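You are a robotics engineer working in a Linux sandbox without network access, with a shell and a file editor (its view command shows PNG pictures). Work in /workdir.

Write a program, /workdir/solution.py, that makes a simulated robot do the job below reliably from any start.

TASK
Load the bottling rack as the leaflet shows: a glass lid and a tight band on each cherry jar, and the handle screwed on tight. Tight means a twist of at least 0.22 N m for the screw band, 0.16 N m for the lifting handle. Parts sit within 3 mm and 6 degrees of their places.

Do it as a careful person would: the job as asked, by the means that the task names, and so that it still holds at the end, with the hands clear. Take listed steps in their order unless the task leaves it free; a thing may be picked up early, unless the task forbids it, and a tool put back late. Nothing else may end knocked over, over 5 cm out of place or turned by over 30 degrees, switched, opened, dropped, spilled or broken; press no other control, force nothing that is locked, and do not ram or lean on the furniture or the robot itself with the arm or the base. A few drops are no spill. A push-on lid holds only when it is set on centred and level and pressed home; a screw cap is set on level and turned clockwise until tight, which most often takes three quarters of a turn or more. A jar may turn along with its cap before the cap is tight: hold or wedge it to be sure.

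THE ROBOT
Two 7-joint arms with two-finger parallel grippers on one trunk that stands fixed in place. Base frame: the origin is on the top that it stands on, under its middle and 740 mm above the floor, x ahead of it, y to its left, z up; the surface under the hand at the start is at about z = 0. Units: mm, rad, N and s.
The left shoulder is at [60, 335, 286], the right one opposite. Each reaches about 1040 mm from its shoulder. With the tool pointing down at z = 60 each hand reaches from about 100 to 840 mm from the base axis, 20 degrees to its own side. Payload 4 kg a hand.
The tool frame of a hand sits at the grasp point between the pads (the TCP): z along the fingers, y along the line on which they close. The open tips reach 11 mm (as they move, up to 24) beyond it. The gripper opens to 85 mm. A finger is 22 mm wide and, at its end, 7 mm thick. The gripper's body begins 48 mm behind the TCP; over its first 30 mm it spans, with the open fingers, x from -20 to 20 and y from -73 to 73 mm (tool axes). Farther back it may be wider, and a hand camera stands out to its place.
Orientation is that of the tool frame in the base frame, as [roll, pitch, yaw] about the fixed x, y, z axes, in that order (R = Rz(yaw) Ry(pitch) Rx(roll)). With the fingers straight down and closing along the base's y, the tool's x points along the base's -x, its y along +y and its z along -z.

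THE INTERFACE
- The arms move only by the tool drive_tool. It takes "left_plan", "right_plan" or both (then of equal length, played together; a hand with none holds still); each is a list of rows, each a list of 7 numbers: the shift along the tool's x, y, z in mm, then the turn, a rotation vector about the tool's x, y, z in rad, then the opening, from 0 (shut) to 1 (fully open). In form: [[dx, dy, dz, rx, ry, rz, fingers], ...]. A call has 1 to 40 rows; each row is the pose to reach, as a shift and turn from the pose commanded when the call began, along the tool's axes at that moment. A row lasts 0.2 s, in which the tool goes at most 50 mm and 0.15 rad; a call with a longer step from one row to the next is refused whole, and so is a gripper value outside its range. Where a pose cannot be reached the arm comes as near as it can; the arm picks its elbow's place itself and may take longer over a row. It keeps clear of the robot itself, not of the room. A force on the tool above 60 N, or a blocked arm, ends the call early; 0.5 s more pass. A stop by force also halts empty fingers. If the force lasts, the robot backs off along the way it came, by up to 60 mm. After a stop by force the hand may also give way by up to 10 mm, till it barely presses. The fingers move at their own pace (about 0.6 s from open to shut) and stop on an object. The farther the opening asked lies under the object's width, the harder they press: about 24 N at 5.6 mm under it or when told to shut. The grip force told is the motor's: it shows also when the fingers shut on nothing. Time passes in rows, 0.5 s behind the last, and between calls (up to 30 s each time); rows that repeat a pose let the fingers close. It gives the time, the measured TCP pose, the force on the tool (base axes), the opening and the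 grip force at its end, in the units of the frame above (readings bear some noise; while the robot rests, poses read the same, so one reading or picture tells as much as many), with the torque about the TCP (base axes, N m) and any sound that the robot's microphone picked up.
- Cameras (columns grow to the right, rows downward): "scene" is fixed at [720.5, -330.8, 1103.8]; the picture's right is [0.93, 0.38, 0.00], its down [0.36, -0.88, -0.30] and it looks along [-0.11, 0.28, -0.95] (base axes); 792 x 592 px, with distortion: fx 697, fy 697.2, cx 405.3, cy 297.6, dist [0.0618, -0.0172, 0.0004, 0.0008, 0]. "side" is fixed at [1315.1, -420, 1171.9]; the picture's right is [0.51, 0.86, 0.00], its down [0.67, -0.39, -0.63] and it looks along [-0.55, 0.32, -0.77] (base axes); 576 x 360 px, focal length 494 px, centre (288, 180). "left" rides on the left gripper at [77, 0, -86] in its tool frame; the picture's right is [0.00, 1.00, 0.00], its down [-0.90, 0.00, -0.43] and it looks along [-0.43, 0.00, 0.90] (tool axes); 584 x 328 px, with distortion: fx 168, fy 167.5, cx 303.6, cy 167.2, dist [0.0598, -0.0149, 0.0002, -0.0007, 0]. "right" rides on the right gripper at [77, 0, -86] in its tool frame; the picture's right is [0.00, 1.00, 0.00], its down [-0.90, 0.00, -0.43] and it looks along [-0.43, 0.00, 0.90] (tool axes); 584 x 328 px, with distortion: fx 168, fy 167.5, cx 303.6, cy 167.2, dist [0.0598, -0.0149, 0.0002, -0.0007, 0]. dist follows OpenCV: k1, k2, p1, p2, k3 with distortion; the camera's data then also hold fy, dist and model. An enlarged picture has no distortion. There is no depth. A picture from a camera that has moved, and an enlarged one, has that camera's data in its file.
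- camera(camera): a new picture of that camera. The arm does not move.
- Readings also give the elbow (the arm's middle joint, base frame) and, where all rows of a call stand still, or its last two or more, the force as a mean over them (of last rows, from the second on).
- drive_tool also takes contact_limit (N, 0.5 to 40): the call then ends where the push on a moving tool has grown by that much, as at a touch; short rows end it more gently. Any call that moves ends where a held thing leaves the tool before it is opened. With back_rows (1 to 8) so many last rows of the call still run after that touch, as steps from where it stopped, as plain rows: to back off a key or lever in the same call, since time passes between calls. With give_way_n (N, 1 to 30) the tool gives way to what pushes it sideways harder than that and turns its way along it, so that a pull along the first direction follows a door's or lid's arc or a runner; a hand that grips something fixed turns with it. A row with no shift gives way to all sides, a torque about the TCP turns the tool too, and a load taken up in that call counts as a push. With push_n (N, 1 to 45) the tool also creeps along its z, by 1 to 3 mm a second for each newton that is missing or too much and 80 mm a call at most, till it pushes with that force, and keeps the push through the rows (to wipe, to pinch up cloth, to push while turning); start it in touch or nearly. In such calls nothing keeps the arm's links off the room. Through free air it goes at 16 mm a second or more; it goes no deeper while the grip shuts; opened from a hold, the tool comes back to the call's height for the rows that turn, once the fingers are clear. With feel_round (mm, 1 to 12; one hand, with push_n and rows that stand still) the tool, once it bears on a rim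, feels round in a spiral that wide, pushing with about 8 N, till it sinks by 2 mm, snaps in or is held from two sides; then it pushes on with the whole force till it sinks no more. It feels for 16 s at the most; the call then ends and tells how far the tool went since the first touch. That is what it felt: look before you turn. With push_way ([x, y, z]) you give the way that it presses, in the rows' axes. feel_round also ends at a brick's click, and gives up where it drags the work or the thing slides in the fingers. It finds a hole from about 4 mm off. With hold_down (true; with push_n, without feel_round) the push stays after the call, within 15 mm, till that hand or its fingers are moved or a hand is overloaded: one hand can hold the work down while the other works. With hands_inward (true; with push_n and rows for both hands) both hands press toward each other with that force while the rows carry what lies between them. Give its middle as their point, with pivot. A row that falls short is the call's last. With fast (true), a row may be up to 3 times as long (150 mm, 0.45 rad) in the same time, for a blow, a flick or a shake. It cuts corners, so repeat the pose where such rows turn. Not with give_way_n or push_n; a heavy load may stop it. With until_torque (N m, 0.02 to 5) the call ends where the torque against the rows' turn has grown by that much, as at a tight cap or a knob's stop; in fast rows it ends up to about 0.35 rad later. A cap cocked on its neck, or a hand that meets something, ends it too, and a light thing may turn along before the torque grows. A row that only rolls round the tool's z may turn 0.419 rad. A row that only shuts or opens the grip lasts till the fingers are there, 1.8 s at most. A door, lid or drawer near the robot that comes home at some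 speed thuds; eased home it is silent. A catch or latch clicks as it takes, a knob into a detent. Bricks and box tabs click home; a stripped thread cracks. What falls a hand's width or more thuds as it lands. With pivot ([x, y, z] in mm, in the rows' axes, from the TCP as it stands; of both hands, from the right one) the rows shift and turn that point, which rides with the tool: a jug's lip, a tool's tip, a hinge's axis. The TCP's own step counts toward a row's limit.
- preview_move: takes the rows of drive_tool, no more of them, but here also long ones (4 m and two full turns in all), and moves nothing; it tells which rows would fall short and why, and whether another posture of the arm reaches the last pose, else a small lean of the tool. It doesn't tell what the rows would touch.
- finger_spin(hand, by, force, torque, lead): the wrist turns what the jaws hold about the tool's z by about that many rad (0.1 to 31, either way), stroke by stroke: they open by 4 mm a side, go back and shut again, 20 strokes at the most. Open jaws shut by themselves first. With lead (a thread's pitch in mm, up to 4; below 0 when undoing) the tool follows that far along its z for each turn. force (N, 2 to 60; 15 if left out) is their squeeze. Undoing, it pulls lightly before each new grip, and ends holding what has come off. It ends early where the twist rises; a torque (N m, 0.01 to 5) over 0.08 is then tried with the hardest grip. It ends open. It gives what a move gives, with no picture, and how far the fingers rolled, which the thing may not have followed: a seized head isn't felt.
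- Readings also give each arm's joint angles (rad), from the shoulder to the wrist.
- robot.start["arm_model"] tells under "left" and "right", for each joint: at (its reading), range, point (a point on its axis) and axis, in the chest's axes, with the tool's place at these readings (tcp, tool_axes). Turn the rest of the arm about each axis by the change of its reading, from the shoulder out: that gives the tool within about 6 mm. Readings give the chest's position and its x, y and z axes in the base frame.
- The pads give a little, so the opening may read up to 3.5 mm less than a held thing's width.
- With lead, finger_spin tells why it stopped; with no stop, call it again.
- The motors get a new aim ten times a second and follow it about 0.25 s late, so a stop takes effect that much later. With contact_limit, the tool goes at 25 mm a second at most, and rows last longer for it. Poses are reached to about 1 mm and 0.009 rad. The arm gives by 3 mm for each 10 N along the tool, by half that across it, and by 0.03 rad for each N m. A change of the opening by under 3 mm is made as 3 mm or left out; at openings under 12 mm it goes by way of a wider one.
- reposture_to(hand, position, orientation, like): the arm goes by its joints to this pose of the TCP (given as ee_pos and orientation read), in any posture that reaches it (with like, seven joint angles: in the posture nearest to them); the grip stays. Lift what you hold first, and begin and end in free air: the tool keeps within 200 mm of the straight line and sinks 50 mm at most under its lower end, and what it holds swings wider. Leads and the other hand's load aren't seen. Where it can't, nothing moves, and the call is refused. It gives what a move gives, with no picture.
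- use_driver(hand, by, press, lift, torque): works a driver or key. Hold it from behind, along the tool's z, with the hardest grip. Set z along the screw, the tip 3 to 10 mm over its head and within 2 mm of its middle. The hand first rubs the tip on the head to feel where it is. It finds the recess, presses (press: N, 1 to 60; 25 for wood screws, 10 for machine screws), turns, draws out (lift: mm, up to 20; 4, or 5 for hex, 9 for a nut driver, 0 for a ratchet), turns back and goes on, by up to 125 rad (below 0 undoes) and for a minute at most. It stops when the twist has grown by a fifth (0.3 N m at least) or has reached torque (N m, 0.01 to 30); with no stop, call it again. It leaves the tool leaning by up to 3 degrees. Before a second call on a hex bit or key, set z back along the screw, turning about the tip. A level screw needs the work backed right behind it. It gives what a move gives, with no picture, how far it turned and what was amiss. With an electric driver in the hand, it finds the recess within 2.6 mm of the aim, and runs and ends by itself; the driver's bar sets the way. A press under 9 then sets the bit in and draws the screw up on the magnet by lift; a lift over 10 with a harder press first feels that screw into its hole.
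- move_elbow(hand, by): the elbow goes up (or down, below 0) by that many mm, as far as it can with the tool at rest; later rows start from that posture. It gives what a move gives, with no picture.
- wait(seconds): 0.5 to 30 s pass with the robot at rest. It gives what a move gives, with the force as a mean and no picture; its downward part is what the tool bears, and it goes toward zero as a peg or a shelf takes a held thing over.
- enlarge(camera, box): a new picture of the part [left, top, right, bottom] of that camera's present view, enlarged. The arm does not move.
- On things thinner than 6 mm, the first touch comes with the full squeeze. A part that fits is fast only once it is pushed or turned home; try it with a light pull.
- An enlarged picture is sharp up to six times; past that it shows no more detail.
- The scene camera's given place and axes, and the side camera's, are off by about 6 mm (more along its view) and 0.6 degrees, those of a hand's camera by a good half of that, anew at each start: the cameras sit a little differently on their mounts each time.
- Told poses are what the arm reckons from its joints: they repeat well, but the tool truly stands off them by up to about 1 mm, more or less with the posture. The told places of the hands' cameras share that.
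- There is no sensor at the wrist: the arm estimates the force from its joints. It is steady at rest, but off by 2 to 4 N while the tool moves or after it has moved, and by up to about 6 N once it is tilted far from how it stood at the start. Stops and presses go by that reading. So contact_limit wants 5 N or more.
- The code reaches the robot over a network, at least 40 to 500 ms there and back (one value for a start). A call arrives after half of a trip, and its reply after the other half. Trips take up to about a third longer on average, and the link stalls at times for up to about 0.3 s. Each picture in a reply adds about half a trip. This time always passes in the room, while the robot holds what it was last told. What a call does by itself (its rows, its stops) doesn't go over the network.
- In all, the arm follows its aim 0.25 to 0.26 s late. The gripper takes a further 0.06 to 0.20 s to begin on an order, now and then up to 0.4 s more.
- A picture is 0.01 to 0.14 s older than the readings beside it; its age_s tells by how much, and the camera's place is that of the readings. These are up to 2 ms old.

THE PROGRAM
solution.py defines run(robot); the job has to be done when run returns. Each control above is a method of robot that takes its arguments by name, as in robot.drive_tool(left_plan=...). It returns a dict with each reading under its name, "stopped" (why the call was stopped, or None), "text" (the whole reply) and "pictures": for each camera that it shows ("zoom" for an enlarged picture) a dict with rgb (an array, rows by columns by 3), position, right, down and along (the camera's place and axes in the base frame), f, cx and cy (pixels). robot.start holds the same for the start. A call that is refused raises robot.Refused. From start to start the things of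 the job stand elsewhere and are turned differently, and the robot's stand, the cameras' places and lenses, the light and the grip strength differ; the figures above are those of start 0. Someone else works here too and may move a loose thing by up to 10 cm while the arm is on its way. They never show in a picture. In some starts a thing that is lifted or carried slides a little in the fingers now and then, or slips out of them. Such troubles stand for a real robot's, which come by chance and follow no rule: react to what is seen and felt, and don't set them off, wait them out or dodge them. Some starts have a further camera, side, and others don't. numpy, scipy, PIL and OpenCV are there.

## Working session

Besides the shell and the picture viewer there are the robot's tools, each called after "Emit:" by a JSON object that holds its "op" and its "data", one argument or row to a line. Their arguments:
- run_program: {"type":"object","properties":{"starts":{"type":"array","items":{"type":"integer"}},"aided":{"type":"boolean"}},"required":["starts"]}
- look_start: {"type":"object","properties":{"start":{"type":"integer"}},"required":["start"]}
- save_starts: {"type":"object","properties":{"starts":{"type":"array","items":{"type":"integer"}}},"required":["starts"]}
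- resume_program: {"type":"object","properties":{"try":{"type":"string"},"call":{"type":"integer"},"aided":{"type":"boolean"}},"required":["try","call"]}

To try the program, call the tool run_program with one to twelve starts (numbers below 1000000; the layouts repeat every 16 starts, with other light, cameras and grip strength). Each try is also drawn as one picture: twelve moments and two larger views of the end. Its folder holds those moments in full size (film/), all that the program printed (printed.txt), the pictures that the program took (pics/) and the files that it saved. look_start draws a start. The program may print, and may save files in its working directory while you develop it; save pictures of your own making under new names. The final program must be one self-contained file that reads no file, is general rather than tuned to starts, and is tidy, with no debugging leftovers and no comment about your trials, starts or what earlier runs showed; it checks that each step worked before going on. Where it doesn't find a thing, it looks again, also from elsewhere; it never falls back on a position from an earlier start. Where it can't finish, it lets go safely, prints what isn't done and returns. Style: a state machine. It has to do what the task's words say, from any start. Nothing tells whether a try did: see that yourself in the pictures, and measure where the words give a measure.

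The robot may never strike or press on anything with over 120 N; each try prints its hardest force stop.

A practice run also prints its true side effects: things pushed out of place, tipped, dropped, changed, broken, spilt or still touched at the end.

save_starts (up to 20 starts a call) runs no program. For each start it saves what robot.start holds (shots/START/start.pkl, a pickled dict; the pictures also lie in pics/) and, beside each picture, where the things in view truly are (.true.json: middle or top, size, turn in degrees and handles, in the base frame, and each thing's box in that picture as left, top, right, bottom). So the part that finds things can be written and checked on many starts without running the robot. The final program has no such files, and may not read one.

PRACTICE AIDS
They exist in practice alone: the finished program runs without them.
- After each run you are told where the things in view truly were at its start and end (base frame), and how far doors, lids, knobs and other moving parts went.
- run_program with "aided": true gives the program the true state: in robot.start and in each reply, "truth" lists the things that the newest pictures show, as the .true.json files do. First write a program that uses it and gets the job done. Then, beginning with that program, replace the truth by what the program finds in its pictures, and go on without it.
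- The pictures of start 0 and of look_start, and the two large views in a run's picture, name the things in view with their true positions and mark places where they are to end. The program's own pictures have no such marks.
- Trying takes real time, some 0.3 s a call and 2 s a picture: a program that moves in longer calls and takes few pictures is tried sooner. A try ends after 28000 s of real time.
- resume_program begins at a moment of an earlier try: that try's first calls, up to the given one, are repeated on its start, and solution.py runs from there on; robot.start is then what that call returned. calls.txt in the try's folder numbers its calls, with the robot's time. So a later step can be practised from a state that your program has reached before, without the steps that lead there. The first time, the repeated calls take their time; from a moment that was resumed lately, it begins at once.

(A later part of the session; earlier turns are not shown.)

Emit:
{"op": "run_program", "data": {
  "starts": [0,3,8,15,11,9,4,5],
  "aided": true
}}

```text
start 0: the program ran to its end; ended at 701 s after 513 calls; force stops 0; side effects: none; picture: runs/012_start0/film.png
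truly, at the start (base frame, mm): bottling rack middle [430.0, -44.0, 22.0], turned 0.0 degrees; cherry jar middle [107.0, 71.0, 46.0], turned 56.0 degrees; glass seal lid middle [509.0, 102.0, 17.0], turned 84.0 degrees; cherry jar middle [399.0, 88.0, 46.0], turned 8.0 degrees; glass seal lid middle [476.0, -176.0, 14.0], turned 173.0 degrees; cherry jar middle [130.0, -84.0, 46.0], turned 0.0 degrees; glass seal lid middle [691.0, 86.0, 17.0], turned 85.0 degrees; cherry jar middle [240.0, -84.0, 46.0], turned 0.0 degrees; glass seal lid middle [670.0, 10.0, 17.0], turned 4.0 degrees; screw band middle [668.0, -119.0, 21.0], turned 0.0 degrees; screw band middle [799.0, 99.0, 20.0], turned 155.0 degrees; screw band middle [806.0, -9.0, 19.0], turned 99.0 degrees; screw band middle [756.0, -119.0, 21.0], turned 0.0 degrees; lifting handle middle [580.0, 71.0, 70.0], turned 0.0 degrees; bottling board middle [430.0, -24.0, 11.0], turned 0.0 degrees; bottling rack leaflet middle [773.0, 260.0, 133.0], turned 0.0 degrees
truly, at the end (base frame, mm): bottling rack middle [430.0, -44.0, 22.0], turned 0.0 degrees; cherry jar middle [472.0, -1.0, 53.0], turned 59.0 degrees; glass seal lid middle [386.0, -87.0, 90.0], turned 81.0 degrees; cherry jar middle [473.0, -87.0, 53.0], turned 0.0 degrees; glass seal lid middle [473.0, 0.0, 90.0], turned 125.0 degrees; cherry jar middle [387.0, -87.0, 53.0], turned -2.0 degrees; glass seal lid middle [473.0, -87.0, 90.0], turned 93.0 degrees; cherry jar middle [387.0, 0.0, 53.0], turned 1.0 degrees; glass seal lid middle [386.0, 0.0, 90.0], turned 5.0 degrees; screw band middle [387.0, -87.0, 88.0], turned 173.0 degrees; screw band middle [472.0, -1.0, 88.0], turned 11.0 degrees; screw band middle [473.0, -87.0, 88.0], turned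 -43.0 degrees; screw band middle [387.0, 0.0, 88.0], turned 174.0 degrees; lifting handle middle [430.0, -44.0, 82.0], turned 0.0 degrees
The rack is loaded.

start 3: the program ran to its end; ended at 946 s after 730 calls; force stops 0; side effects: none; picture: runs/012_start3/film.png
truly, at the start (base frame, mm): bottling rack middle [401.0, -10.0, 22.0], turned -123.0 degrees; cherry jar middle [189.0, 118.0, 46.0], turned 70.0 degrees; glass seal lid middle [563.0, 127.0, 15.0], turned -173.0 degrees; cherry jar middle [240.0, 36.0, 46.0], turned 0.0 degrees; glass seal lid middle [571.0, -68.0, 17.0], turned 171.0 degrees; cherry jar middle [130.0, -84.0, 46.0], turned 0.0 degrees; glass seal lid middle [668.0, 71.0, 17.0], turned 0.0 degrees; cherry jar middle [240.0, -84.0, 46.0], turned 0.0 degrees; glass seal lid middle [668.0, -24.0, 17.0], turned 0.0 degrees; screw band middle [668.0, -119.0, 21.0], turned 0.0 degrees; screw band middle [737.0, 94.0, 21.0], turned 155.0 degrees; screw band middle [777.0, -1.0, 21.0], turned 71.0 degrees; screw band middle [826.0, -148.0, 15.0], turned 119.0 degrees; lifting handle middle [580.0, 71.0, 70.0], turned 0.0 degrees; bottling board middle [430.0, -24.0, 11.0], turned 0.0 degrees
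truly, at the end (base frame, mm): bottling rack middle [401.0, -10.0, 22.0], turned -123.0 degrees; cherry jar middle [342.0, -23.0, 53.0], turned 58.0 degrees; glass seal lid middle [414.0, -70.0, 90.0], turned -158.0 degrees; cherry jar middle [414.0, -69.0, 53.0], turned -2.0 degrees; glass seal lid middle [343.0, -23.0, 90.0], turned -176.0 degrees; cherry jar middle [388.0, 50.0, 53.0], turned -2.0 degrees; glass seal lid middle [461.0, 3.0, 90.0], turned -30.0 degrees; cherry jar middle [460.0, 3.0, 53.0], turned -1.0 degrees; glass seal lid middle [387.0, 50.0, 90.0], turned 18.0 degrees; screw band middle [414.0, -69.0, 88.0], turned 51.0 degrees; screw band middle [342.0, -23.0, 88.0], turned -20.0 degrees; screw band middle [388.0, 50.0, 88.0], turned -103.0 degrees; screw band middle [460.0, 3.0, 88.0], turned -55.0 degrees; lifting handle middle [401.0, -10.0, 82.0], turned 57.0 degrees
The rack is loaded.

start 8: the program ran to its end; ended at 846 s after 573 calls; force stops 0; side effects: none; picture: runs/012_start8/film.png
truly, at the start (base frame, mm): bottling rack middle [306.0, 220.0, 22.0], turned -90.0 degrees; cherry jar middle [425.0, 502.0, 46.0], turned 39.0 degrees; glass seal lid middle [494.0, 280.0, 7.0], turned 160.0 degrees; cherry jar middle [446.0, 189.0, 46.0], turned -166.0 degrees; glass seal lid middle [184.0, 146.0, 17.0], turned 28.0 degrees; cherry jar middle [266.0, 520.0, 46.0], turned -90.0 degrees; glass seal lid middle [421.0, -18.0, 17.0], turned -90.0 degrees; cherry jar middle [266.0, 410.0, 46.0], turned -90.0 degrees; glass seal lid middle [317.0, -51.0, 17.0], turned 100.0 degrees; screw band middle [231.0, -18.0, 21.0], turned -90.0 degrees; screw band middle [440.0, -106.0, 21.0], turned 127.0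 degrees; screw band middle [320.0, -165.0, 17.0], turned -122.0 degrees; screw band middle [211.0, -181.0, 11.0], turned 122.0 degrees; lifting handle middle [421.0, 70.0, 70.0], turned -90.0 degrees; bottling rack leaflet middle [610.0, -155.0, 133.0], turned -88.0 degrees; bottling board middle [326.0, 220.0, 11.0], turned -90.0 degrees
truly, at the end (base frame, mm): bottling rack middle [306.0, 220.0, 22.0], turned -90.0 degrees; cherry jar middle [263.0, 177.0, 53.0], turned 29.0 degrees; glass seal lid middle [262.0, 177.0, 90.0], turned 155.0 degrees; cherry jar middle [263.0, 263.0, 53.0], turned -149.0 degrees; glass seal lid middle [263.0, 263.0, 90.0], turned 29.0 degrees; cherry jar middle [348.0, 263.0, 53.0], turned -90.0 degrees; glass seal lid middle [349.0, 264.0, 90.0], turned -90.0 degrees; cherry jar middle [349.0, 177.0, 53.0], turned -89.0 degrees; glass seal lid middle [349.0, 177.0, 90.0], turned 99.0 degrees; screw band middle [348.0, 263.0, 88.0], turned 83.0 degrees; screw band middle [263.0, 264.0, 88.0], turned -60.0 degrees; screw band middle [263.0, 177.0, 88.0], turned 51.0 degrees; screw band middle [349.0, 177.0, 88.0], turned -64.0 degrees; lifting handle middle [306.0, 220.0, 82.0], turned -90.0 degrees
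The rack is loaded.

start 15: the program ran to its end; ended at 942 s after 1365 calls; force stops 0; side effects: none; picture: runs/012_start15/film.png
truly, at the start (base frame, mm): bottling rack middle [419.0, 138.0, 18.0], turned 10.0 degrees; cherry jar middle [111.0, 119.0, 46.0], turned 127.0 degrees; glass seal lid middle [562.0, -6.0, 17.0], turned -133.0 degrees; cherry jar middle [455.0, -33.0, 46.0], turned 108.0 degrees; glass seal lid middle [471.0, -148.0, 17.0], turned 138.0 degrees; cherry jar middle [130.0, -84.0, 46.0], turned 0.0 degrees; glass seal lid middle [668.0, 71.0, 17.0], turned 0.0 degrees; cherry jar middle [240.0, -84.0, 46.0], turned 0.0 degrees; glass seal lid middle [668.0, -24.0, 17.0], turned 0.0 degrees; screw band middle [668.0, -119.0, 21.0], turned 0.0 degrees; screw band middle [788.0, 111.0, 18.0], turned 79.0 degrees; screw band middle [810.0, 1.0, 18.0], turned -61.0 degrees; screw band middle [824.0, -114.0, 16.0], turned -146.0 degrees; lifting handle middle [580.0, 71.0, 70.0], turned 0.0 degrees; bottling board middle [430.0, -24.0, 11.0], turned 0.0 degrees; bottling rack leaflet middle [830.0, 261.0, 133.0], turned 0.0 degrees
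truly, at the end (base frame, mm): bottling rack middle [229.0, 29.0, 22.0], turned 11.0 degrees; cherry jar middle [279.0, -5.0, 53.0], turned 130.0 degrees; glass seal lid middle [195.0, -22.0, 90.0], turned -121.0 degrees; cherry jar middle [178.0, 63.0, 53.0], turned 131.0 degrees; glass seal lid middle [178.0, 63.0, 90.0], turned 150.0 degrees; cherry jar middle [194.0, -21.0, 53.0], turned 12.0 degrees; glass seal lid middle [280.0, -5.0, 90.0], turned 11.0 degrees; cherry jar middle [263.0, 79.0, 53.0], turned 11.0 degrees; glass seal lid middle [262.0, 79.0, 90.0], turned 6.0 degrees; screw band middle [178.0, 63.0, 88.0], turned -175.0 degrees; screw band middle [194.0, -21.0, 88.0], turned -55.0 degrees; screw band middle [263.0, 79.0, 88.0], turned 128.0 degrees; screw band middle [279.0, -5.0, 88.0], turned 34.0 degrees; lifting handle middle [229.0, 29.0, 82.0], turned 11.0 degrees
The rack is loaded.

start 11: the program ran to its end; ended at 593 s after 488 calls; force stops 0; side effects: bt jar1 is still touched; picture: runs/012_start11/film.png
truly, at the start (base frame, mm): bottling rack middle [421.0, -29.0, 22.0], turned -110.0 degrees; cherry jar middle [183.0, 68.0, 46.0], turned -5.0 degrees; glass seal lid middle [604.0, -26.0, 17.0], turned -104.0 degrees; cherry jar middle [499.0, 140.0, 42.0], turned -94.0 degrees; glass seal lid middle [480.0, -196.0, 7.0], turned -154.0 degrees; cherry jar middle [130.0, -84.0, 46.0], turned 0.0 degrees; glass seal lid middle [668.0, 71.0, 17.0], turned 0.0 degrees; cherry jar middle [240.0, -84.0, 46.0], turned 0.0 degrees; glass seal lid middle [701.0, -33.0, 17.0], turned -1.0 degrees; screw band middle [668.0, -119.0, 21.0], turned 0.0 degrees; screw band middle [743.0, 92.0, 21.0], turned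 -53.0 degrees; screw band middle [810.0, -17.0, 18.0], turned -26.0 degrees; screw band middle [815.0, -141.0, 17.0], turned 172.0 degrees; lifting handle middle [580.0, 71.0, 70.0], turned 0.0 degrees; bottling board middle [430.0, -24.0, 11.0], turned 0.0 degrees
truly, at the end (base frame, mm): bottling rack middle [420.0, -32.0, 22.0], turned -110.0 degrees; cherry jar middle [183.0, 68.0, 46.0], turned -5.0 degrees; glass seal lid middle [604.0, -26.0, 17.0], turned -104.0 degrees; cherry jar middle [461.0, 64.0, 36.0], turned -117.0 degrees; glass seal lid middle [480.0, -196.0, 7.0], turned -154.0 degrees; cherry jar middle [130.0, -85.0, 46.0], turned 0.0 degrees; glass seal lid middle [668.0, 71.0, 17.0], turned 0.0 degrees; cherry jar middle [240.0, -84.0, 46.0], turned 0.0 degrees; glass seal lid middle [701.0, -33.0, 17.0], turned -1.0 degrees; screw band middle [668.0, -119.0, 21.0], turned 0.0 degrees; screw band middle [743.0, 92.0, 21.0], turned -53.0 degrees; screw band middle [810.0, -17.0, 18.0], turned -26.0 degrees; screw band middle [815.0, -142.0, 17.0], turned 172.0 degrees; lifting handle middle [580.0, 71.0, 70.0], turned 0.0 degrees; bottling board middle [430.0, -24.0, 11.0], turned 0.0 degrees; bottling rack leaflet middle [820.0, 266.0, 133.0], turned 0.0 degrees
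Not done: 4 x jar

start 9: the program ran to its end; ended at 911 s after 625 calls; force stops 0; side effects: none; picture: runs/012_start9/film.png
truly, at the start (base frame, mm): bottling rack middle [430.0, -44.0, 22.0], turned 0.0 degrees; cherry jar middle [130.0, 36.0, 46.0], turned 0.0 degrees; glass seal lid middle [458.0, 89.0, 17.0], turned -154.0 degrees; cherry jar middle [210.0, 135.0, 43.0], turned -148.0 degrees; glass seal lid middle [580.0, -119.0, 17.0], turned 0.0 degrees; cherry jar middle [130.0, -84.0, 46.0], turned 0.0 degrees; glass seal lid middle [684.0, 113.0, 17.0], turned -20.0 degrees; cherry jar middle [240.0, -84.0, 46.0], turned 0.0 degrees; glass seal lid middle [677.0, -35.0, 17.0], turned 160.0 degrees; screw band middle [668.0, -119.0, 21.0], turned 0.0 degrees; screw band middle [756.0, 71.0, 21.0], turned 0.0 degrees; screw band middle [772.0, -25.0, 21.0], turned -103.0 degrees; screw band middle [829.0, -117.0, 11.0], turned 0.0 degrees; lifting handle middle [580.0, 71.0, 70.0], turned 0.0 degrees; bottling board middle [430.0, -24.0, 11.0], turned 0.0 degrees
truly, at the end (base frame, mm): bottling rack middle [430.0, -44.0, 22.0], turned 0.0 degrees; cherry jar middle [387.0, 0.0, 53.0], turned 0.0 degrees; glass seal lid middle [386.0, -87.0, 90.0], turned -153.0 degrees; cherry jar middle [386.0, -87.0, 53.0], turned -120.0 degrees; glass seal lid middle [387.0, 0.0, 90.0], turned 4.0 degrees; cherry jar middle [473.0, -87.0, 53.0], turned 0.0 degrees; glass seal lid middle [473.0, -87.0, 90.0], turned -11.0 degrees; cherry jar middle [473.0, 0.0, 53.0], turned 0.0 degrees; glass seal lid middle [473.0, 0.0, 90.0], turned 158.0 degrees; screw band middle [386.0, -87.0, 88.0], turned 173.0 degrees; screw band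 middle [473.0, -87.0, 88.0], turned 173.0 degrees; screw band middle [387.0, 0.0, 88.0], turned 70.0 degrees; screw band middle [473.0, 0.0, 88.0], turned 174.0 degrees; lifting handle middle [430.0, -44.0, 82.0], turned 0.0 degrees
The rack is loaded.

start 4: the program ran to its end; ended at 798 s after 551 calls; force stops 0; side effects: none; picture: runs/012_start4/film.png
truly, at the start (base frame, mm): bottling rack middle [430.0, -44.0, 22.0], turned 0.0 degrees; cherry jar middle [197.0, 120.0, 46.0], turned 43.0 degrees; glass seal lid middle [506.0, 136.0, 12.0], turned 106.0 degrees; cherry jar middle [331.0, 96.0, 46.0], turned 147.0 degrees; glass seal lid middle [481.0, -193.0, 7.0], turned -46.0 degrees; cherry jar middle [130.0, -84.0, 46.0], turned 0.0 degrees; glass seal lid middle [684.0, 105.0, 17.0], turned 6.0 degrees; cherry jar middle [240.0, -84.0, 46.0], turned 0.0 degrees; glass seal lid middle [668.0, -24.0, 17.0], turned 0.0 degrees; screw band middle [828.0, -102.0, 11.0], turned -82.0 degrees; screw band middle [747.0, 85.0, 21.0], turned 93.0 degrees; screw band middle [799.0, -12.0, 21.0], turned 150.0 degrees; screw band middle [756.0, -119.0, 21.0], turned 0.0 degrees; lifting handle middle [580.0, 71.0, 70.0], turned 0.0 degrees; bottling rack leaflet middle [800.0, 246.0, 133.0], turned 1.0 degrees; bottling board middle [430.0, -24.0, 11.0], turned 0.0 degrees
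truly, at the end (base frame, mm): bottling rack middle [430.0, -44.0, 22.0], turned 0.0 degrees; cherry jar middle [473.0, -1.0, 53.0], turned 60.0 degrees; glass seal lid middle [386.0, -87.0, 90.0], turned 108.0 degrees; cherry jar middle [472.0, -87.0, 53.0], turned 120.0 degrees; glass seal lid middle [386.0, -1.0, 90.0], turned -41.0 degrees; cherry jar middle [387.0, -87.0, 53.0], turned 1.0 degrees; glass seal lid middle [472.0, -87.0, 90.0], turned 8.0 degrees; cherry jar middle [387.0, -1.0, 53.0], turned 2.0 degrees; glass seal lid middle [472.0, 0.0, 90.0], turned -1.0 degrees; screw band middle [473.0, -1.0, 88.0], turned 90.0 degrees; screw band middle [387.0, -1.0, 88.0], turned -91.0 degrees; screw band middle [472.0, -87.0, 88.0], turned -37.0 degrees; screw band middle [387.0, -87.0, 88.0], turned 127.0 degrees; lifting handle middle [430.0, -44.0, 82.0], turned 0.0 degrees
The rack is loaded.

start 5: the program ran to its end; ended at 749 s after 554 calls; force stops 0; side effects: none; picture: runs/012_start5/film.png
truly, at the start (base frame, mm): bottling rack middle [394.0, -42.0, 22.0], turned -78.0 degrees; cherry jar middle [137.0, 104.0, 46.0], turned 117.0 degrees; glass seal lid middle [325.0, 117.0, 17.0], turned -32.0 degrees; cherry jar middle [243.0, 70.0, 46.0], turned -103.0 degrees; glass seal lid middle [492.0, -211.0, 7.0], turned 93.0 degrees; cherry jar middle [130.0, -84.0, 46.0], turned 0.0 degrees; glass seal lid middle [663.0, 94.0, 17.0], turned -136.0 degrees; cherry jar middle [240.0, -84.0, 46.0], turned 0.0 degrees; glass seal lid middle [665.0, -5.0, 17.0], turned -51.0 degrees; screw band middle [668.0, -119.0, 21.0], turned 0.0 degrees; screw band middle [789.0, 50.0, 21.0], turned -11.0 degrees; screw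 band middle [756.0, -24.0, 21.0], turned 0.0 degrees; screw band middle [831.0, -117.0, 11.0], turned 85.0 degrees; lifting handle middle [580.0, 71.0, 70.0], turned 0.0 degrees; bottling board middle [430.0, -24.0, 11.0], turned 0.0 degrees
truly, at the end (base frame, mm): bottling rack middle [394.0, -42.0, 22.0], turned -78.0 degrees; cherry jar middle [342.0, -8.0, 53.0], turned 104.0 degrees; glass seal lid middle [445.0, -75.0, 90.0], turned -21.0 degrees; cherry jar middle [361.0, -93.0, 53.0], turned -78.0 degrees; glass seal lid middle [342.0, -8.0, 90.0], turned 107.0 degrees; cherry jar middle [445.0, -74.0, 53.0], turned -16.0 degrees; glass seal lid middle [427.0, 11.0, 90.0], turned -128.0 degrees; cherry jar middle [426.0, 10.0, 53.0], turned -18.0 degrees; glass seal lid middle [360.0, -93.0, 90.0], turned -40.0 degrees; screw band middle [361.0, -93.0, 88.0], turned -175.0 degrees; screw band middle [426.0, 10.0, 88.0], turned 177.0 degrees; screw band middle [342.0, -8.0, 88.0], turned -171.0 degrees; screw band middle [445.0, -74.0, 88.0], turned -87.0 degrees; lifting handle middle [394.0, -42.0, 82.0], turned -78.0 degrees
The rack is loaded.
```

```bash
cd /workdir; for n in 0 3 8 9 4 5; do echo "== $n"; grep -vE '^\[|placed|fingers rolled|finger_spin stopped: the twist|torque grew by|preview_move' runs/012_start$n/log.txt | cut -c1-170 | uniq | head -22; done; echo == 11; head -24 runs/012_start11/log.txt | cut -c1-160
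```

```text
== 0
The rack is loaded.
== 3
    * t 60 bottling rack leaflet now at [829.0, 258.0, 133.0] tilt 0 tools [array([461.,   3., 102.]), array([ 330., -512.,  360.])]
   in hand shift [-0.   0.   4.7] tilt 0.0 0.0
The rack is loaded.
== 8
    * t 123 crock churn leaflet now at [429.0, 600.0, -202.0] tilt 0 tools [array([424., 503., 149.]), array([ 329., -512.,  359.])]
The rack is loaded.
== 9
    * t 59 bottling rack leaflet now at [835.0, 255.0, 133.0] tilt 0 tools [array([474.,  -1., 100.]), array([ 329., -512.,  359.])]
    * t 188 cherry jar now at [116.0, -31.0, 46.0] tilt 0 tools [array([330., 513., 359.]), array([130.,  36., 110.])]
grasp: the jar is not in the fingers
    * t 264 butter mould leaflet now at [810.0, 79.0, -202.0] tilt 0 tools [array([ 580., -118.,   54.]), array([ 329., -512.,  360.])]
The rack is loaded.
== 4
   in hand shift [-1.8 -1.   0.1] tilt 0.0 0.0
The rack is loaded.
== 5
    * t 209 bottling rack leaflet now at [846.0, 257.0, 133.0] tilt 0 tools [array([329., 513., 359.]), array([665.,  -5.,  91.])]
The rack is loaded.
== 11
[0 +18 cpu 0.3] survey 
[18 +0 cpu 0.3] choose left jar at [499. 130.   7.] tilt 16 -> None [490.  81.  10.] pitch 0 cost 5.1
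[18 +19 cpu 0.1] approach z 190.2 w 85.3 F [-0. -1. -0.] Tz -0.08 q [ 0.8  0.6 -0.   1.4  0.   1.1 -1.9]
[37 +0 cpu 0.3] choose left jar at [499. 130.   7.] tilt 16 -> None [490.  81.  10.] pitch 0 cost 3.8
    * t 42 bottling rack leaflet now at [820.0, 266.0, 133.0] tilt 0 tools [array([498., 168., 140.]), array([ 329., -512.,  360.])]
[37 +5 cpu 0.1] approach z 140.0 w 62.3 F [-1. -1. -2.] Tz -0.05 q [-0.3  0.6 -0.7  1.8  0.2  0.8  0.2]
[42 +6 cpu 0.0] grasp z 62.9 w 49.9 F [ 1. -1. -2.] Tz 0.13 q [-0.2  0.8 -0.6  1.8  0.2  0.6  0.1]
[48 +2 cpu 0.0] carry z 76.4 w 49.9 F [ 1. -1. -4.] Tz 0.11 q [ 0.3  0.7 -0.4  1.6  0.3  0.8 -0.2]
[50 +3 cpu 0.0] set_down z 67.8 w 49.9 F [-0. -1. -3.] Tz 0.07 q [ 0.3  0.8 -0.4  1.6  0.3  0.8 -0.2]
[53 +3 cpu 0.0] let_go z 147.5 w 62.3 F [ 1. -1. -1.] Tz -0.01 q [ 0.3  0.6 -0.4  1.6  0.3  1.  -0.2]
[56 +0 cpu 0.1] choose left jar at [490.  81.  10.] tilt 0 -> 3 [365. -55.  17.] pitch 0 cost 0.2
[56 +2 cpu 0.0] approach z 148.0 w 62.3 F [ 0. -1. -0.] Tz -0.08 q [ 0.3  0.6 -0.4  1.6  0.3  1.  -0.2]
[58 +6 cpu 0.0] grasp z 68.5 w 49.9 F [ 0. -1. -2.] Tz 0.07 q [ 0.3  0.8 -0.3  1.6  0.3  0.8 -0.2]
    | drive_tool stopped: stopped in row 8 (left hand): the held thing left the tool; the commanded pose is now the measured one
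[64 +2 cpu 0.0] carry z 101.6 w 0.0 F [-0.  0. -2.] Tz 0.06 q [ 0.5  0.7 -0.4  1.7  0.3  0.9 -0.3]
carry: the left arm was stopped: stopped in row 8 (left hand): the held thing left the tool; the commanded pose is now the measured one
[66 +3 cpu 0.0] recover 
[69 +5 cpu 0.2] survey 
[75 +0 cpu 0.3] choose left jar at [450.  19.  33.] tilt 72 -> None [310.  51.  10.] pitch 10 cost 7.4
[75 +7 cpu 0.1] approach z 92.3 w 62.1 F [-3. -1. -2.] Tz 0.06 q [-0.3  0.9 -0.2  2.  -1.1  1.  -0.5]
[81 +6 cpu 0.0] grasp z 61.2 w 54.8 F [0. 2. 1.] Tz 0.06 q [-0.3  1.  -0.3  2.  -1.3  0.9 -0.4]
grasp: the fingers met something 16 mm before the grasp
[87 +3 cpu 0.0] recover 
[90 +5 cpu 0.2] survey 
```

```bash
cd /workdir; ls; wc -l src/* dev/*; cat src/a_base.py
```

```text
__pycache__
dev
pics
runs
shots
solution.py
src
start0
summ.py
  188 src/a_base.py
  317 src/c_motion.py
  244 src/d_plan.py
  320 src/e_job.py
    8 dev/build.sh
   21 dev/e1.py
   30 dev/e2.py
   23 dev/e3.py
   17 dev/e4.py
   23 dev/e5.py
   40 dev/e6.py
   75 dev/fake.py
    2 dev/fk.sh
   24 dev/iktest.py
   13 dev/mont.py
    2 dev/pr.sh
   51 dev/trace.py
  130 dev/truth_eyes.py
   23 dev/vis.py
   64 dev/xlib.py
 1615 total
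"""Loads the bottling rack: four jars, a glass lid and a tight band on each, then the handle.

Lengths are in mm and angles in rad. A pose is a 4 x 4 matrix in the base frame. The frame of
a thing sits in the middle of its foot, with z up along its axis.
"""
import itertools
from collections import Counter
from dataclasses import dataclass, field
from enum import Enum, auto
from functools import lru_cache

import cv2
import numpy as np
from numpy.linalg import inv, norm
from scipy.spatial.transform import Rotation


class Setback(Exception):
    """A step did not go as planned."""


# ------------------------------------------------------------------------------- poses

TAU = 2 * np.pi
UP = np.array([0.0, 0.0, 1.0])
FLIP = np.diag([1.0, -1.0, -1.0, 1.0])


def shift(x=0.0, y=0.0, z=0.0):
    pose = np.eye(4)
    pose[:3, 3] = x, y, z
    return pose


def turn(x=0.0, y=0.0, z=0.0):
    """The pose of a rotation vector."""
    pose = np.eye(4)
    pose[:3, :3] = cv2.Rodrigues(np.array([x, y, z], float))[0]
    return pose


def rotation_vector(pose):
    return cv2.Rodrigues(np.ascontiguousarray(pose[:3, :3]))[0].ravel()


def carried(pose, points):
    """Points of the pose's frame, in the outer frame."""
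    return np.asarray(points, float) @ pose[:3, :3].T + pose[:3, 3]


def wrapped(angle, period=TAU):
    return (angle + period / 2) % period - period / 2


def lean(pose):
    """The rotation vector that tips the vertical into the line of the pose's z axis."""
    x, y, z = pose[:3, 2] * (1 if pose[2, 2] >= 0 else -1)
    side = np.hypot(x, y)
    return np.array([-y, x, 0.0]) * (np.arctan2(side, z) / side if side > 1e-9 else 1.0)


def tilt(pose):
    """The angle between the pose's z axis and the outer frame's."""
    return np.arccos(np.clip(pose[2, 2], -1, 1))


def heading(pose):
    """The compass direction of the pose's x axis, with its lean taken out."""
    x, y, _ = turn(*-lean(pose))[:3, :3] @ pose[:3, 0]
    return np.arctan2(y, x)


def upright(position, angle=0.0):
    return shift(*position) @ turn(z=angle)


def apart(a, b):
    """The level distance of two poses."""
    return norm(a[:2, 3] - b[:2, 3])


def ring(radius, z, count=16, start=0.0):
    angles = start + np.arange(count) * TAU / count
    return np.c_[radius * np.cos(angles), radius * np.sin(angles), np.full(count, float(z))]


def corners(x, y, z):
    return np.array(list(itertools.product(x, y, z)), float)


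# ------------------------------------------------------------------------------- things

@dataclass(frozen=True)
class Kind:
    name: str
    radius: float      # of the footprint
    height: float
    width: float       # between the pads
    tip: float         # height of the finger tips over its foot in a grasp
    sides: int         # the number of headings from which it is grasped
    entry: float = 0   # height of its foot over the rack's foot where it first meets its seat,
    seat: float = 0    # where it is set on,
    home: float = 0    # and where it ends
    pitch: float = 0   # of its thread


JAR = Kind("jar", 29, 72, 50, 37, 6, entry=24, seat=7, home=7)
LID = Kind("lid", 21.5, 14, 43, 5.5, 24, entry=79, seat=73, home=73)
BAND = Kind("band", 26, 21, 52, 6, 24, entry=87, seat=76, home=68, pitch=5.0)
HANDLE = Kind("handle", 34, 120, 18, 98, 2, entry=24, seat=17, home=12, pitch=1.25)
RACK = Kind("rack", 106, 24, 8, 13.5, 2)
BOARD = Kind("board", 398, 10, 0, 0, 2)
LEAFLET = Kind("leaflet", 231, 265, 0, 0, 2)

LAYERS = (JAR, LID, BAND)
POCKETS = ((44, 44), (-44, 44), (-44, -44), (44, -44))
STUD = len(POCKETS)
PLACES = POCKETS + ((0, 0),)
BOARD_HALF = np.array([370.0, 145.0])
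LEAFLET_HALF = np.array([210.0, 96.5])


@dataclass(eq=False)
class Thing:
    kind: Kind
    pose: np.ndarray

    def solids(self):
        """Convex point sets that enclose the thing."""
        return [carried(self.pose, points) for points in outline(self.kind)]


@lru_cache(None)
def outline(kind):
    if kind is HANDLE:
        return [corners((-34, 34), (-9, 9), (102, 120)), np.r_[ring(9, 0), ring(9, 102)]]
    if kind is BOARD:
        return [corners(*np.outer(BOARD_HALF, (-1, 1)), (0, kind.height))]
    if kind is LEAFLET:
        length, depth = LEAFLET_HALF
        return [corners((-length - 4, length + 4), np.array([-1, 1]) * (depth * (1 - share) + 3),
                        (0, kind.height * (share + 0.04))) for share in np.arange(0, 1, 0.04)]
    if kind is RACK:
        parts = [corners((-80, 80), (-80, 80), (0, 7)), ring(9, 12), ring(4, 24)]
        for x, y in POCKETS:
            rims = np.stack([ring(29.5, 23, 6), ring(33.5, 23, 6)], 1) + (x, y, 0)
            parts += [np.r_[rims[k - 1], rims[k]] for k in range(6)]
        return parts
    count = 6 if kind is JAR else 16
    return [np.r_[ring(kind.radius, 0, count), ring(kind.radius, kind.height, count)]]


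@dataclass
class World:
    """What is believed to be where."""
    board: Thing = None
    leaflet: Thing = None
    rack: Thing = None
    loose: list = field(default_factory=list)
    stacks: list = field(default_factory=lambda: [[] for _ in PLACES])

    def seat(self, place, height):
        return self.rack.pose @ shift(*PLACES[place], height)

    def fitted(self):
        """The things that are on the rack, where they belong."""
        return [Thing(kind, self.seat(place, kind.home))
                for place, stack in enumerate(self.stacks) for kind in stack]

    def things(self):
        fixed = [thing for thing in (self.board, self.leaflet, self.rack) if thing]
        return fixed + self.loose + (self.fitted() if self.rack else [])

    def inside_board(self, points):
        """How far points lie inside the board's edge; below 0 outside."""
        return (BOARD_HALF - np.abs(carried(inv(self.board.pose), points)[..., :2])).min(axis=-1)

    def ground(self, point):
        return BOARD.height if self.inside_board(point) > 0 else 0.0

    def next_step(self):
        """The kind of part that the leaflet asks for next, and the places that lack it."""
        for layer, kind in enumerate(LAYERS):
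            places = [place for place in range(STUD) if len(self.stacks[place]) == layer]
            if places:
                return kind, places
        return (None, []) if self.stacks[STUD] else (HANDLE, [STUD])
```

```bash
cd /workdir; cat src/c_motion.py
```

```text
# ------------------------------------------------------------------------------- free space

FULL_OPENING = 85.0


def finger_reach(width):
    """How far the finger tips stand out beyond the TCP at an opening."""
    return np.sqrt(57.15 ** 2 - (width / 2 - 5.7) ** 2) - 32.75


def hand_boxes(width):
    """Fingers, links and camera as boxes (x range, y range, z range) in the tool frame."""
    half, tip = width / 2, finger_reach(width)
    span = max(67, half + 32.5)
    fingers = [((-11, 11), (half, half + 7.5), (tip - 38, tip)),
               ((-11, 11), (half, half + 13.5), (tip - 42, tip - 7)),
               ((-14, 14), (half, half + 29), (tip - 60, tip - 40))]
    return fingers + [(x, (-y[1], -y[0]), z) for x, y, z in fingers] + [
        ((-20, 20), (-span, span), (-95, -40)), ((-56, -30), (-18, 18), (-123, -80)),
        ((62, 100), (-14, 14), (-120, -80)), ((38, 82), (-46, 46), (-190, -130))]


@lru_cache(None)
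def hand_cloud(width):
    """Points on the hand's surface in the tool frame, densest at the finger tips."""
    clouds = [ring(39 if z > -150 else 48, z, 20) for z in range(-85, -360, -22)]
    for box in hand_boxes(width):
        spacing = 5 if box[2][1] > 0 else 12 if box[2][0] > -130 else 30
        points = corners(*(np.linspace(a, b, int((b - a) / spacing) + 2) for a, b in box))
        clouds.append(points[(points[:, :, None] == np.array(box)).any(axis=(1, 2))])
    return np.concatenate(clouds)


def thing_cloud(kind):
    """Points on the outside of a thing, in its frame."""
    points = np.concatenate(outline(kind))
    if kind is RACK:
        edge = np.linspace(-80, 80, 17)
        points = np.r_[corners(edge, (-80, 80), (0,)), corners((-80, 80), edge, (0,))]
    return np.r_[points, ring(min(kind.radius, kind.width / 2), 0)]


class Terrain:
    """The height of whatever stands at each place of the table."""
    CELL = 2.0
    ORIGIN = np.array([-250.0, -850.0])
    SHAPE = (700, 850)
    TRUNK = ((0, 0, 55), (60, 330, 55), (60, -330, 55))

    def __init__(self, things):
        grid = np.zeros(self.SHAPE, np.float32)
        solids = [solid for thing in things for solid in thing.solids()]
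        solids += [ring(radius, 330) + (x, y, 0) for x, y, radius in self.TRUNK]
        for solid in sorted(solids, key=lambda points: points[:, 2].max()):
            cells = np.rint((solid[:, :2] - self.ORIGIN) / self.CELL).astype(np.int32)
            cv2.fillConvexPoly(grid, cv2.convexHull(cells[:, ::-1].copy()), solid[:, 2].max())
        self.grids = {0: grid}

    def gap(self, points, margin):
        """The least height of points (..., n, 3) over all that stands within the margin."""
        if margin not in self.grids:
            size = 2 * int(margin / self.CELL) + 1
            disc = cv2.getStructuringElement(cv2.MORPH_ELLIPSE, (size, size))
            self.grids[margin] = cv2.dilate(self.grids[0], disc)
        cells = np.rint((points[..., :2] - self.ORIGIN) / self.CELL).astype(int)
        cells = np.clip(cells, 0, np.array(self.SHAPE) - 1)
        return (points[..., 2] - self.grids[margin][cells[..., 0], cells[..., 1]]).min(axis=-1)

    def crowding(self, cloud, poses):
        """A cost for how close the cloud comes to the things; infinite where it meets one."""
        points = np.concatenate([carried(pose, cloud) for pose in poses])
        for margin, cost in ((14, 0.0), (8, 0.5), (4, 2.0), (0, 5.0)):
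            if self.gap(points, margin) > 1:
                return cost
        return np.inf

    def route(self, arm, cloud, start, goal, roll, gap, step):
        """Tool poses from start to goal that pass over or round the things, low down."""
        a, b = start[:3, 3], goal[:3, 3]
        length = apart(start, goal)
        leans = lean(start), lean(goal)
        count = int(max(length / step, (abs(roll) + norm(leans[1] - leans[0])) / 0.13)) + 2
        shares = np.linspace(0, 1, 2 * count + 1)
        turns = np.array([turn(*(leans[0] + share * (leans[1] - leans[0])))
                          @ turn(z=heading(start) + share * roll) @ FLIP for share in shares])
        clouds = cloud @ turns[:, :3, :3].transpose(0, 2, 1)
        aside = np.cross(UP, b - a) / max(length, 1)
        ways = []
        for bow in (0, -40, 40, -80, 80, -140, 140):
            if abs(bow) > 0.6 * length:
                continue
            points = a + np.outer(shares, b - a) + np.outer(bow * np.sin(np.pi * shares), aside)
            points[:, 2] = min(a[2], b[2])
            points[:, 2] += np.maximum(gap - self.gap(clouds + points[:, None], 14), 0)
            points[:, 2] = np.maximum(points[:, 2], arm.lowest(points, turns[:, :3, 2]))
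            points[[0, -1], 2] = np.maximum(points[[0, -1], 2], (a[2], b[2]))
            run = np.r_[0, np.cumsum(norm(np.diff(points[:, :2], axis=0), axis=1))]
            away = np.maximum(np.abs(run - run[:, None]) - 15, 0)
            z = (points[:, 2] - away).max(axis=1)
            points[:, 2] = np.minimum(np.maximum.accumulate(z),
                                      np.maximum.accumulate(z[::-1])[::-1])
            strides = norm(np.diff(np.r_[[a], points, [b]], axis=0), axis=1)
            heights = np.r_[points[:, 2], b[2]] - min(a[2], b[2])
            ways.append((strides @ (1 + heights / 40), points))
        turns[:, :3, 3] = min(ways, key=lambda way: way[0])[1]
        return [turns[0], *turns[::2], goal]


def in_steps(start, path, step, swing=0.14):
    """The path with poses put in between, so that no stride is longer than asked."""
    poses = []
    for a, b in zip([start, *path], path):
        stride, spin = b[:3, 3] - a[:3, 3], rotation_vector(inv(a) @ b)
        count = int(max(norm(stride) / step, norm(spin) / swing)) + 1
        poses += [shift(*stride * k / count) @ a @ turn(*spin * k / count)
                  for k in range(1, count + 1)]
    return poses


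def as_rows(start, poses, opening):
    """Rows for the tool drive; their rotation vectors run on smoothly past half a turn."""
    rows, last = [], np.zeros(3)
    for move in inv(start) @ np.array(poses):
        spin = rotation_vector(move)
        last = min(spin, spin * (1 - TAU / max(norm(spin), 1e-9)) if spin.any() else spin,
                   key=lambda option: norm(option - last))
        rows.append([float(value) for value in (*move[:3, 3], *last, opening)])
    return rows


# ------------------------------------------------------------------------------- arms

class Link:
    """Calls the robot and keeps its newest readings."""

    def __init__(self, robot):
        self.robot = robot
        self.readings = dict(robot.start)

    def call(self, name, **arguments):
        try:
            reply = getattr(self.robot, name)(**arguments)
        except self.robot.Refused as refusal:
            raise Setback(f"{name} was refused: {refusal}") from refusal
        self.readings.update(reply)
        return reply


class Arm:
    """One arm with its hand: its kinematics and its basic moves."""
    REST = np.array([-0.6, 0.03, 0.0, 1.66, 0.0, 1.45, 0.0])
    WRIST = 309.5

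    def __init__(self, link, side):
        self.link, self.side = link, side
        start = link.robot.start
        model = {key: np.array(value) for key, value in start["arm_model"][side].items()}
        self.chest = shift(*start["chest position"])
        self.chest[:3, :3] = np.array(start["chest axes"]).T
        self.tool = shift(*model["tcp"])
        self.tool[:3, :3] = model["tool_axes"].T
        self.zero, self.limits = model["at"], model["range"]
        self.axes, self.pivots = model["axis"], model["point"]
        self.cross = np.array([np.cross(np.eye(3), axis) for axis in self.axes])
        self.shoulder = carried(self.chest, self.pivots[1])
        self.roll_sign = np.sign(self.axes[6] @ self.tool[:3, 2])
        self.rest = self.forward(self.REST)[0]
        self.opening = min(self.width / FULL_OPENING, 1.0)

    def reading(self, name):
        return np.array(self.link.readings[f"{self.side}_{name}"], float)

    @property
    def pose(self):
        pose = shift(*self.reading("ee_pos"))
        pose[:3, :3] = Rotation.from_euler("xyz", self.reading("orientation")).as_matrix()
        return pose

    @property
    def joints(self):
        return self.reading("joint angles")

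    @property
    def width(self):
        return float(self.reading("grip_width"))

    @property
    def twist(self):
        """The torque against a clockwise turn of the tool, in N m."""
        return -self.reading("ft_torque") @ self.pose[:3, 2]

    @property
    def resting(self):
        return np.abs(self.joints - self.REST).max() < 0.25

    def forward(self, joints):
        """The tool's pose, and each joint's axis and pivot."""
        angles = (joints - self.zero)[:, None, None]
        links = np.tile(np.eye(4), (7, 1, 1))
        links[:, :3, :3] += np.sin(angles) * self.cross
        links[:, :3, :3] += (1 - np.cos(angles)) * (self.cross @ self.cross)
        links[:, :3, 3] = self.pivots - np.einsum("kij,kj->ki", links[:, :3, :3], self.pivots)
        frames = np.array(list(itertools.accumulate([self.chest, *links], np.matmul))[1:])
        axes = np.einsum("kij,kj->ki", frames[:, :3, :3], self.axes)
        pivots = np.einsum("kij,kj->ki", frames[:, :3, :3], self.pivots) + frames[:, :3, 3]
        return frames[-1] @ self.tool, axes, pivots

    def follow(self, joints, path):
        """The joint angles after a path, or None if it leads to a limit or a bad posture."""
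        for goal in in_steps(self.forward(joints)[0], path, 50):
            before = joints
            for _ in range(8):
                pose, axes, pivots = self.forward(joints)
                error = np.r_[(goal[:3, 3] - pose[:3, 3]) / 1000,
                              0.3 * rotation_vector(goal[:3, :3] @ pose[:3, :3].T)]
                if norm(error) < 1e-3:
                    break
                slope = np.r_[np.cross(axes, pose[:3, 3] - pivots).T / 1000, 0.3 * axes.T]
                joints = joints + slope.T @ np.linalg.solve(
                    slope @ slope.T + 1e-4 * np.eye(6), error)
            else:
                return None
            room = np.minimum(joints - self.limits[:, 0], self.limits[:, 1] - joints)
            if (room.min() < 0.1 or joints[1] < -0.3 or pivots[3, 2] < 330
                    or np.abs(joints - before).max() > 0.6):
                return None
        return joints

    def strain(self, *poses):
        """A cost for poses near the ends of the arm's reach; infinite beyond them."""
        spans = [norm(carried(pose, (0, 0, -self.WRIST)) - self.shoulder) for pose in poses]
        if max(spans) > 718 or min(spans) < 282:
            return np.inf
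        return (max(0, max(spans) - 660) / 40) ** 2 + (max(0, 400 - min(spans)) / 60) ** 2

    def lowest(self, points, axes):
        """The least heights of the TCP over points at which the wrist clears the shoulder."""
        level = norm((points - self.WRIST * axes - self.shoulder)[:, :2], axis=1)
        rise = np.sqrt(np.maximum(295 ** 2 - level ** 2, 0))
        return np.where(rise > 0, self.shoulder[2] + rise + self.WRIST * axes[:, 2], 0)

    def roll_between(self, joints, start, goal):
        """The change of heading from start to goal that keeps the last joint in its range."""
        bearings = [np.arctan2(*(pose[:2, 3] - self.shoulder[:2])[::-1]) for pose in (start, goal)]
        swing = wrapped(bearings[1] - bearings[0])
        wound = -self.roll_sign * joints[6]
        return wrapped(wound + heading(goal) - heading(start) - swing) - wound + swing

    def can_follow(self, path):
        """Whether the robot itself finds the whole path in reach."""
        poses = in_steps(self.pose, path, 60, 0.4)
        picks = np.unique(np.linspace(0, len(poses) - 1, 40).round().astype(int))
        rows = as_rows(self.pose, [poses[k] for k in picks], self.opening)
        reply = self.link.call("preview_move", **{f"{self.side}_plan": rows})
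        return "fall short" not in reply["text"]

    def drive(self, rows, **options):
        """Play rows; gives the reason if they were stopped."""
        return self.link.call("drive_tool", **{f"{self.side}_plan": rows}, **options)["stopped"]

    def move(self, path, step=45, opening=None):
        """Go along a path through free air."""
        if opening is not None:
            self.opening = min(opening / FULL_OPENING, 1.0)
        poses = in_steps(self.pose, path, step) + [path[-1]]
        while poses:
            rows = as_rows(self.pose, poses[:40], self.opening)
            rows = list(itertools.takewhile(lambda r: norm(r[3:6]) < 2.95, rows))
            stopped = self.drive(rows)
            if stopped:
                raise Setback(f"the {self.side} arm was stopped: {stopped}")
            if norm(self.pose[:3, 3] - poses[len(rows) - 1][:3, 3]) > 10:
                raise Setback(f"the {self.side} arm fell short")
            del poses[:len(rows)]

    def feel_to(self, goal, limit):
        """Go slowly toward a pose till a touch; gives the distance that is left."""
        poses = in_steps(self.pose, [goal], max(4, norm(goal[:3, 3] - self.pose[:3, 3]) / 35))
        stopped = self.drive(as_rows(self.pose, poses, self.opening), contact_limit=limit)
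        if stopped and "as much as was asked" not in stopped:
            raise Setback(f"the {self.side} arm was stopped: {stopped}")
        return norm(goal[:3, 3] - self.pose[:3, 3])

    def grip(self, width):
        """Open the fingers to a width, or shut them."""
        self.opening = min(width / FULL_OPENING, 1.0)
        self.drive([[0.0] * 6 + [self.opening]] * 2)

    def roll(self, angle, lead=0.0, rate=0.4, **options):
        """Roll about the tool's z, clockwise for a tool that points down, following a thread.

        Gives the angle that the tool rolled and the reason if it was stopped."""
        count = int(abs(angle) / rate) + 1
        before, joint = self.pose, self.joints[6]
        stopped = self.drive([[0.0, 0.0, float(part * lead / TAU), 0.0, 0.0, float(part),
                               self.opening] for part in np.linspace(0, angle, count + 1)[1:]],
                             **options)
        guess = (self.joints[6] - joint) * self.roll_sign * 1.2
        return guess + wrapped(heading(before) - heading(self.pose) - guess), stopped

    def room_to_roll(self, sense):
        """The angle that the tool can roll from here in the sense +1 or -1."""
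        joints, pose, angle = self.joints, self.pose, 0.0
        while angle < TAU:
            joints = self.follow(joints, [pose @ turn(z=sense * (angle + 0.2))])
            if joints is None or abs(joints[6]) > 2.8 and joints[6] * sense * self.roll_sign > 0:
                break
            angle += 0.2
        return angle

    def reset_posture(self):
        """Go by the joints to the rest posture; only from high up."""
        angles = Rotation.from_matrix(self.rest[:3, :3]).as_euler("xyz")
        self.link.call("reposture_to", hand=self.side, position=self.rest[:3, 3].tolist(),
                       orientation=angles.tolist(), like=self.REST.tolist())
```

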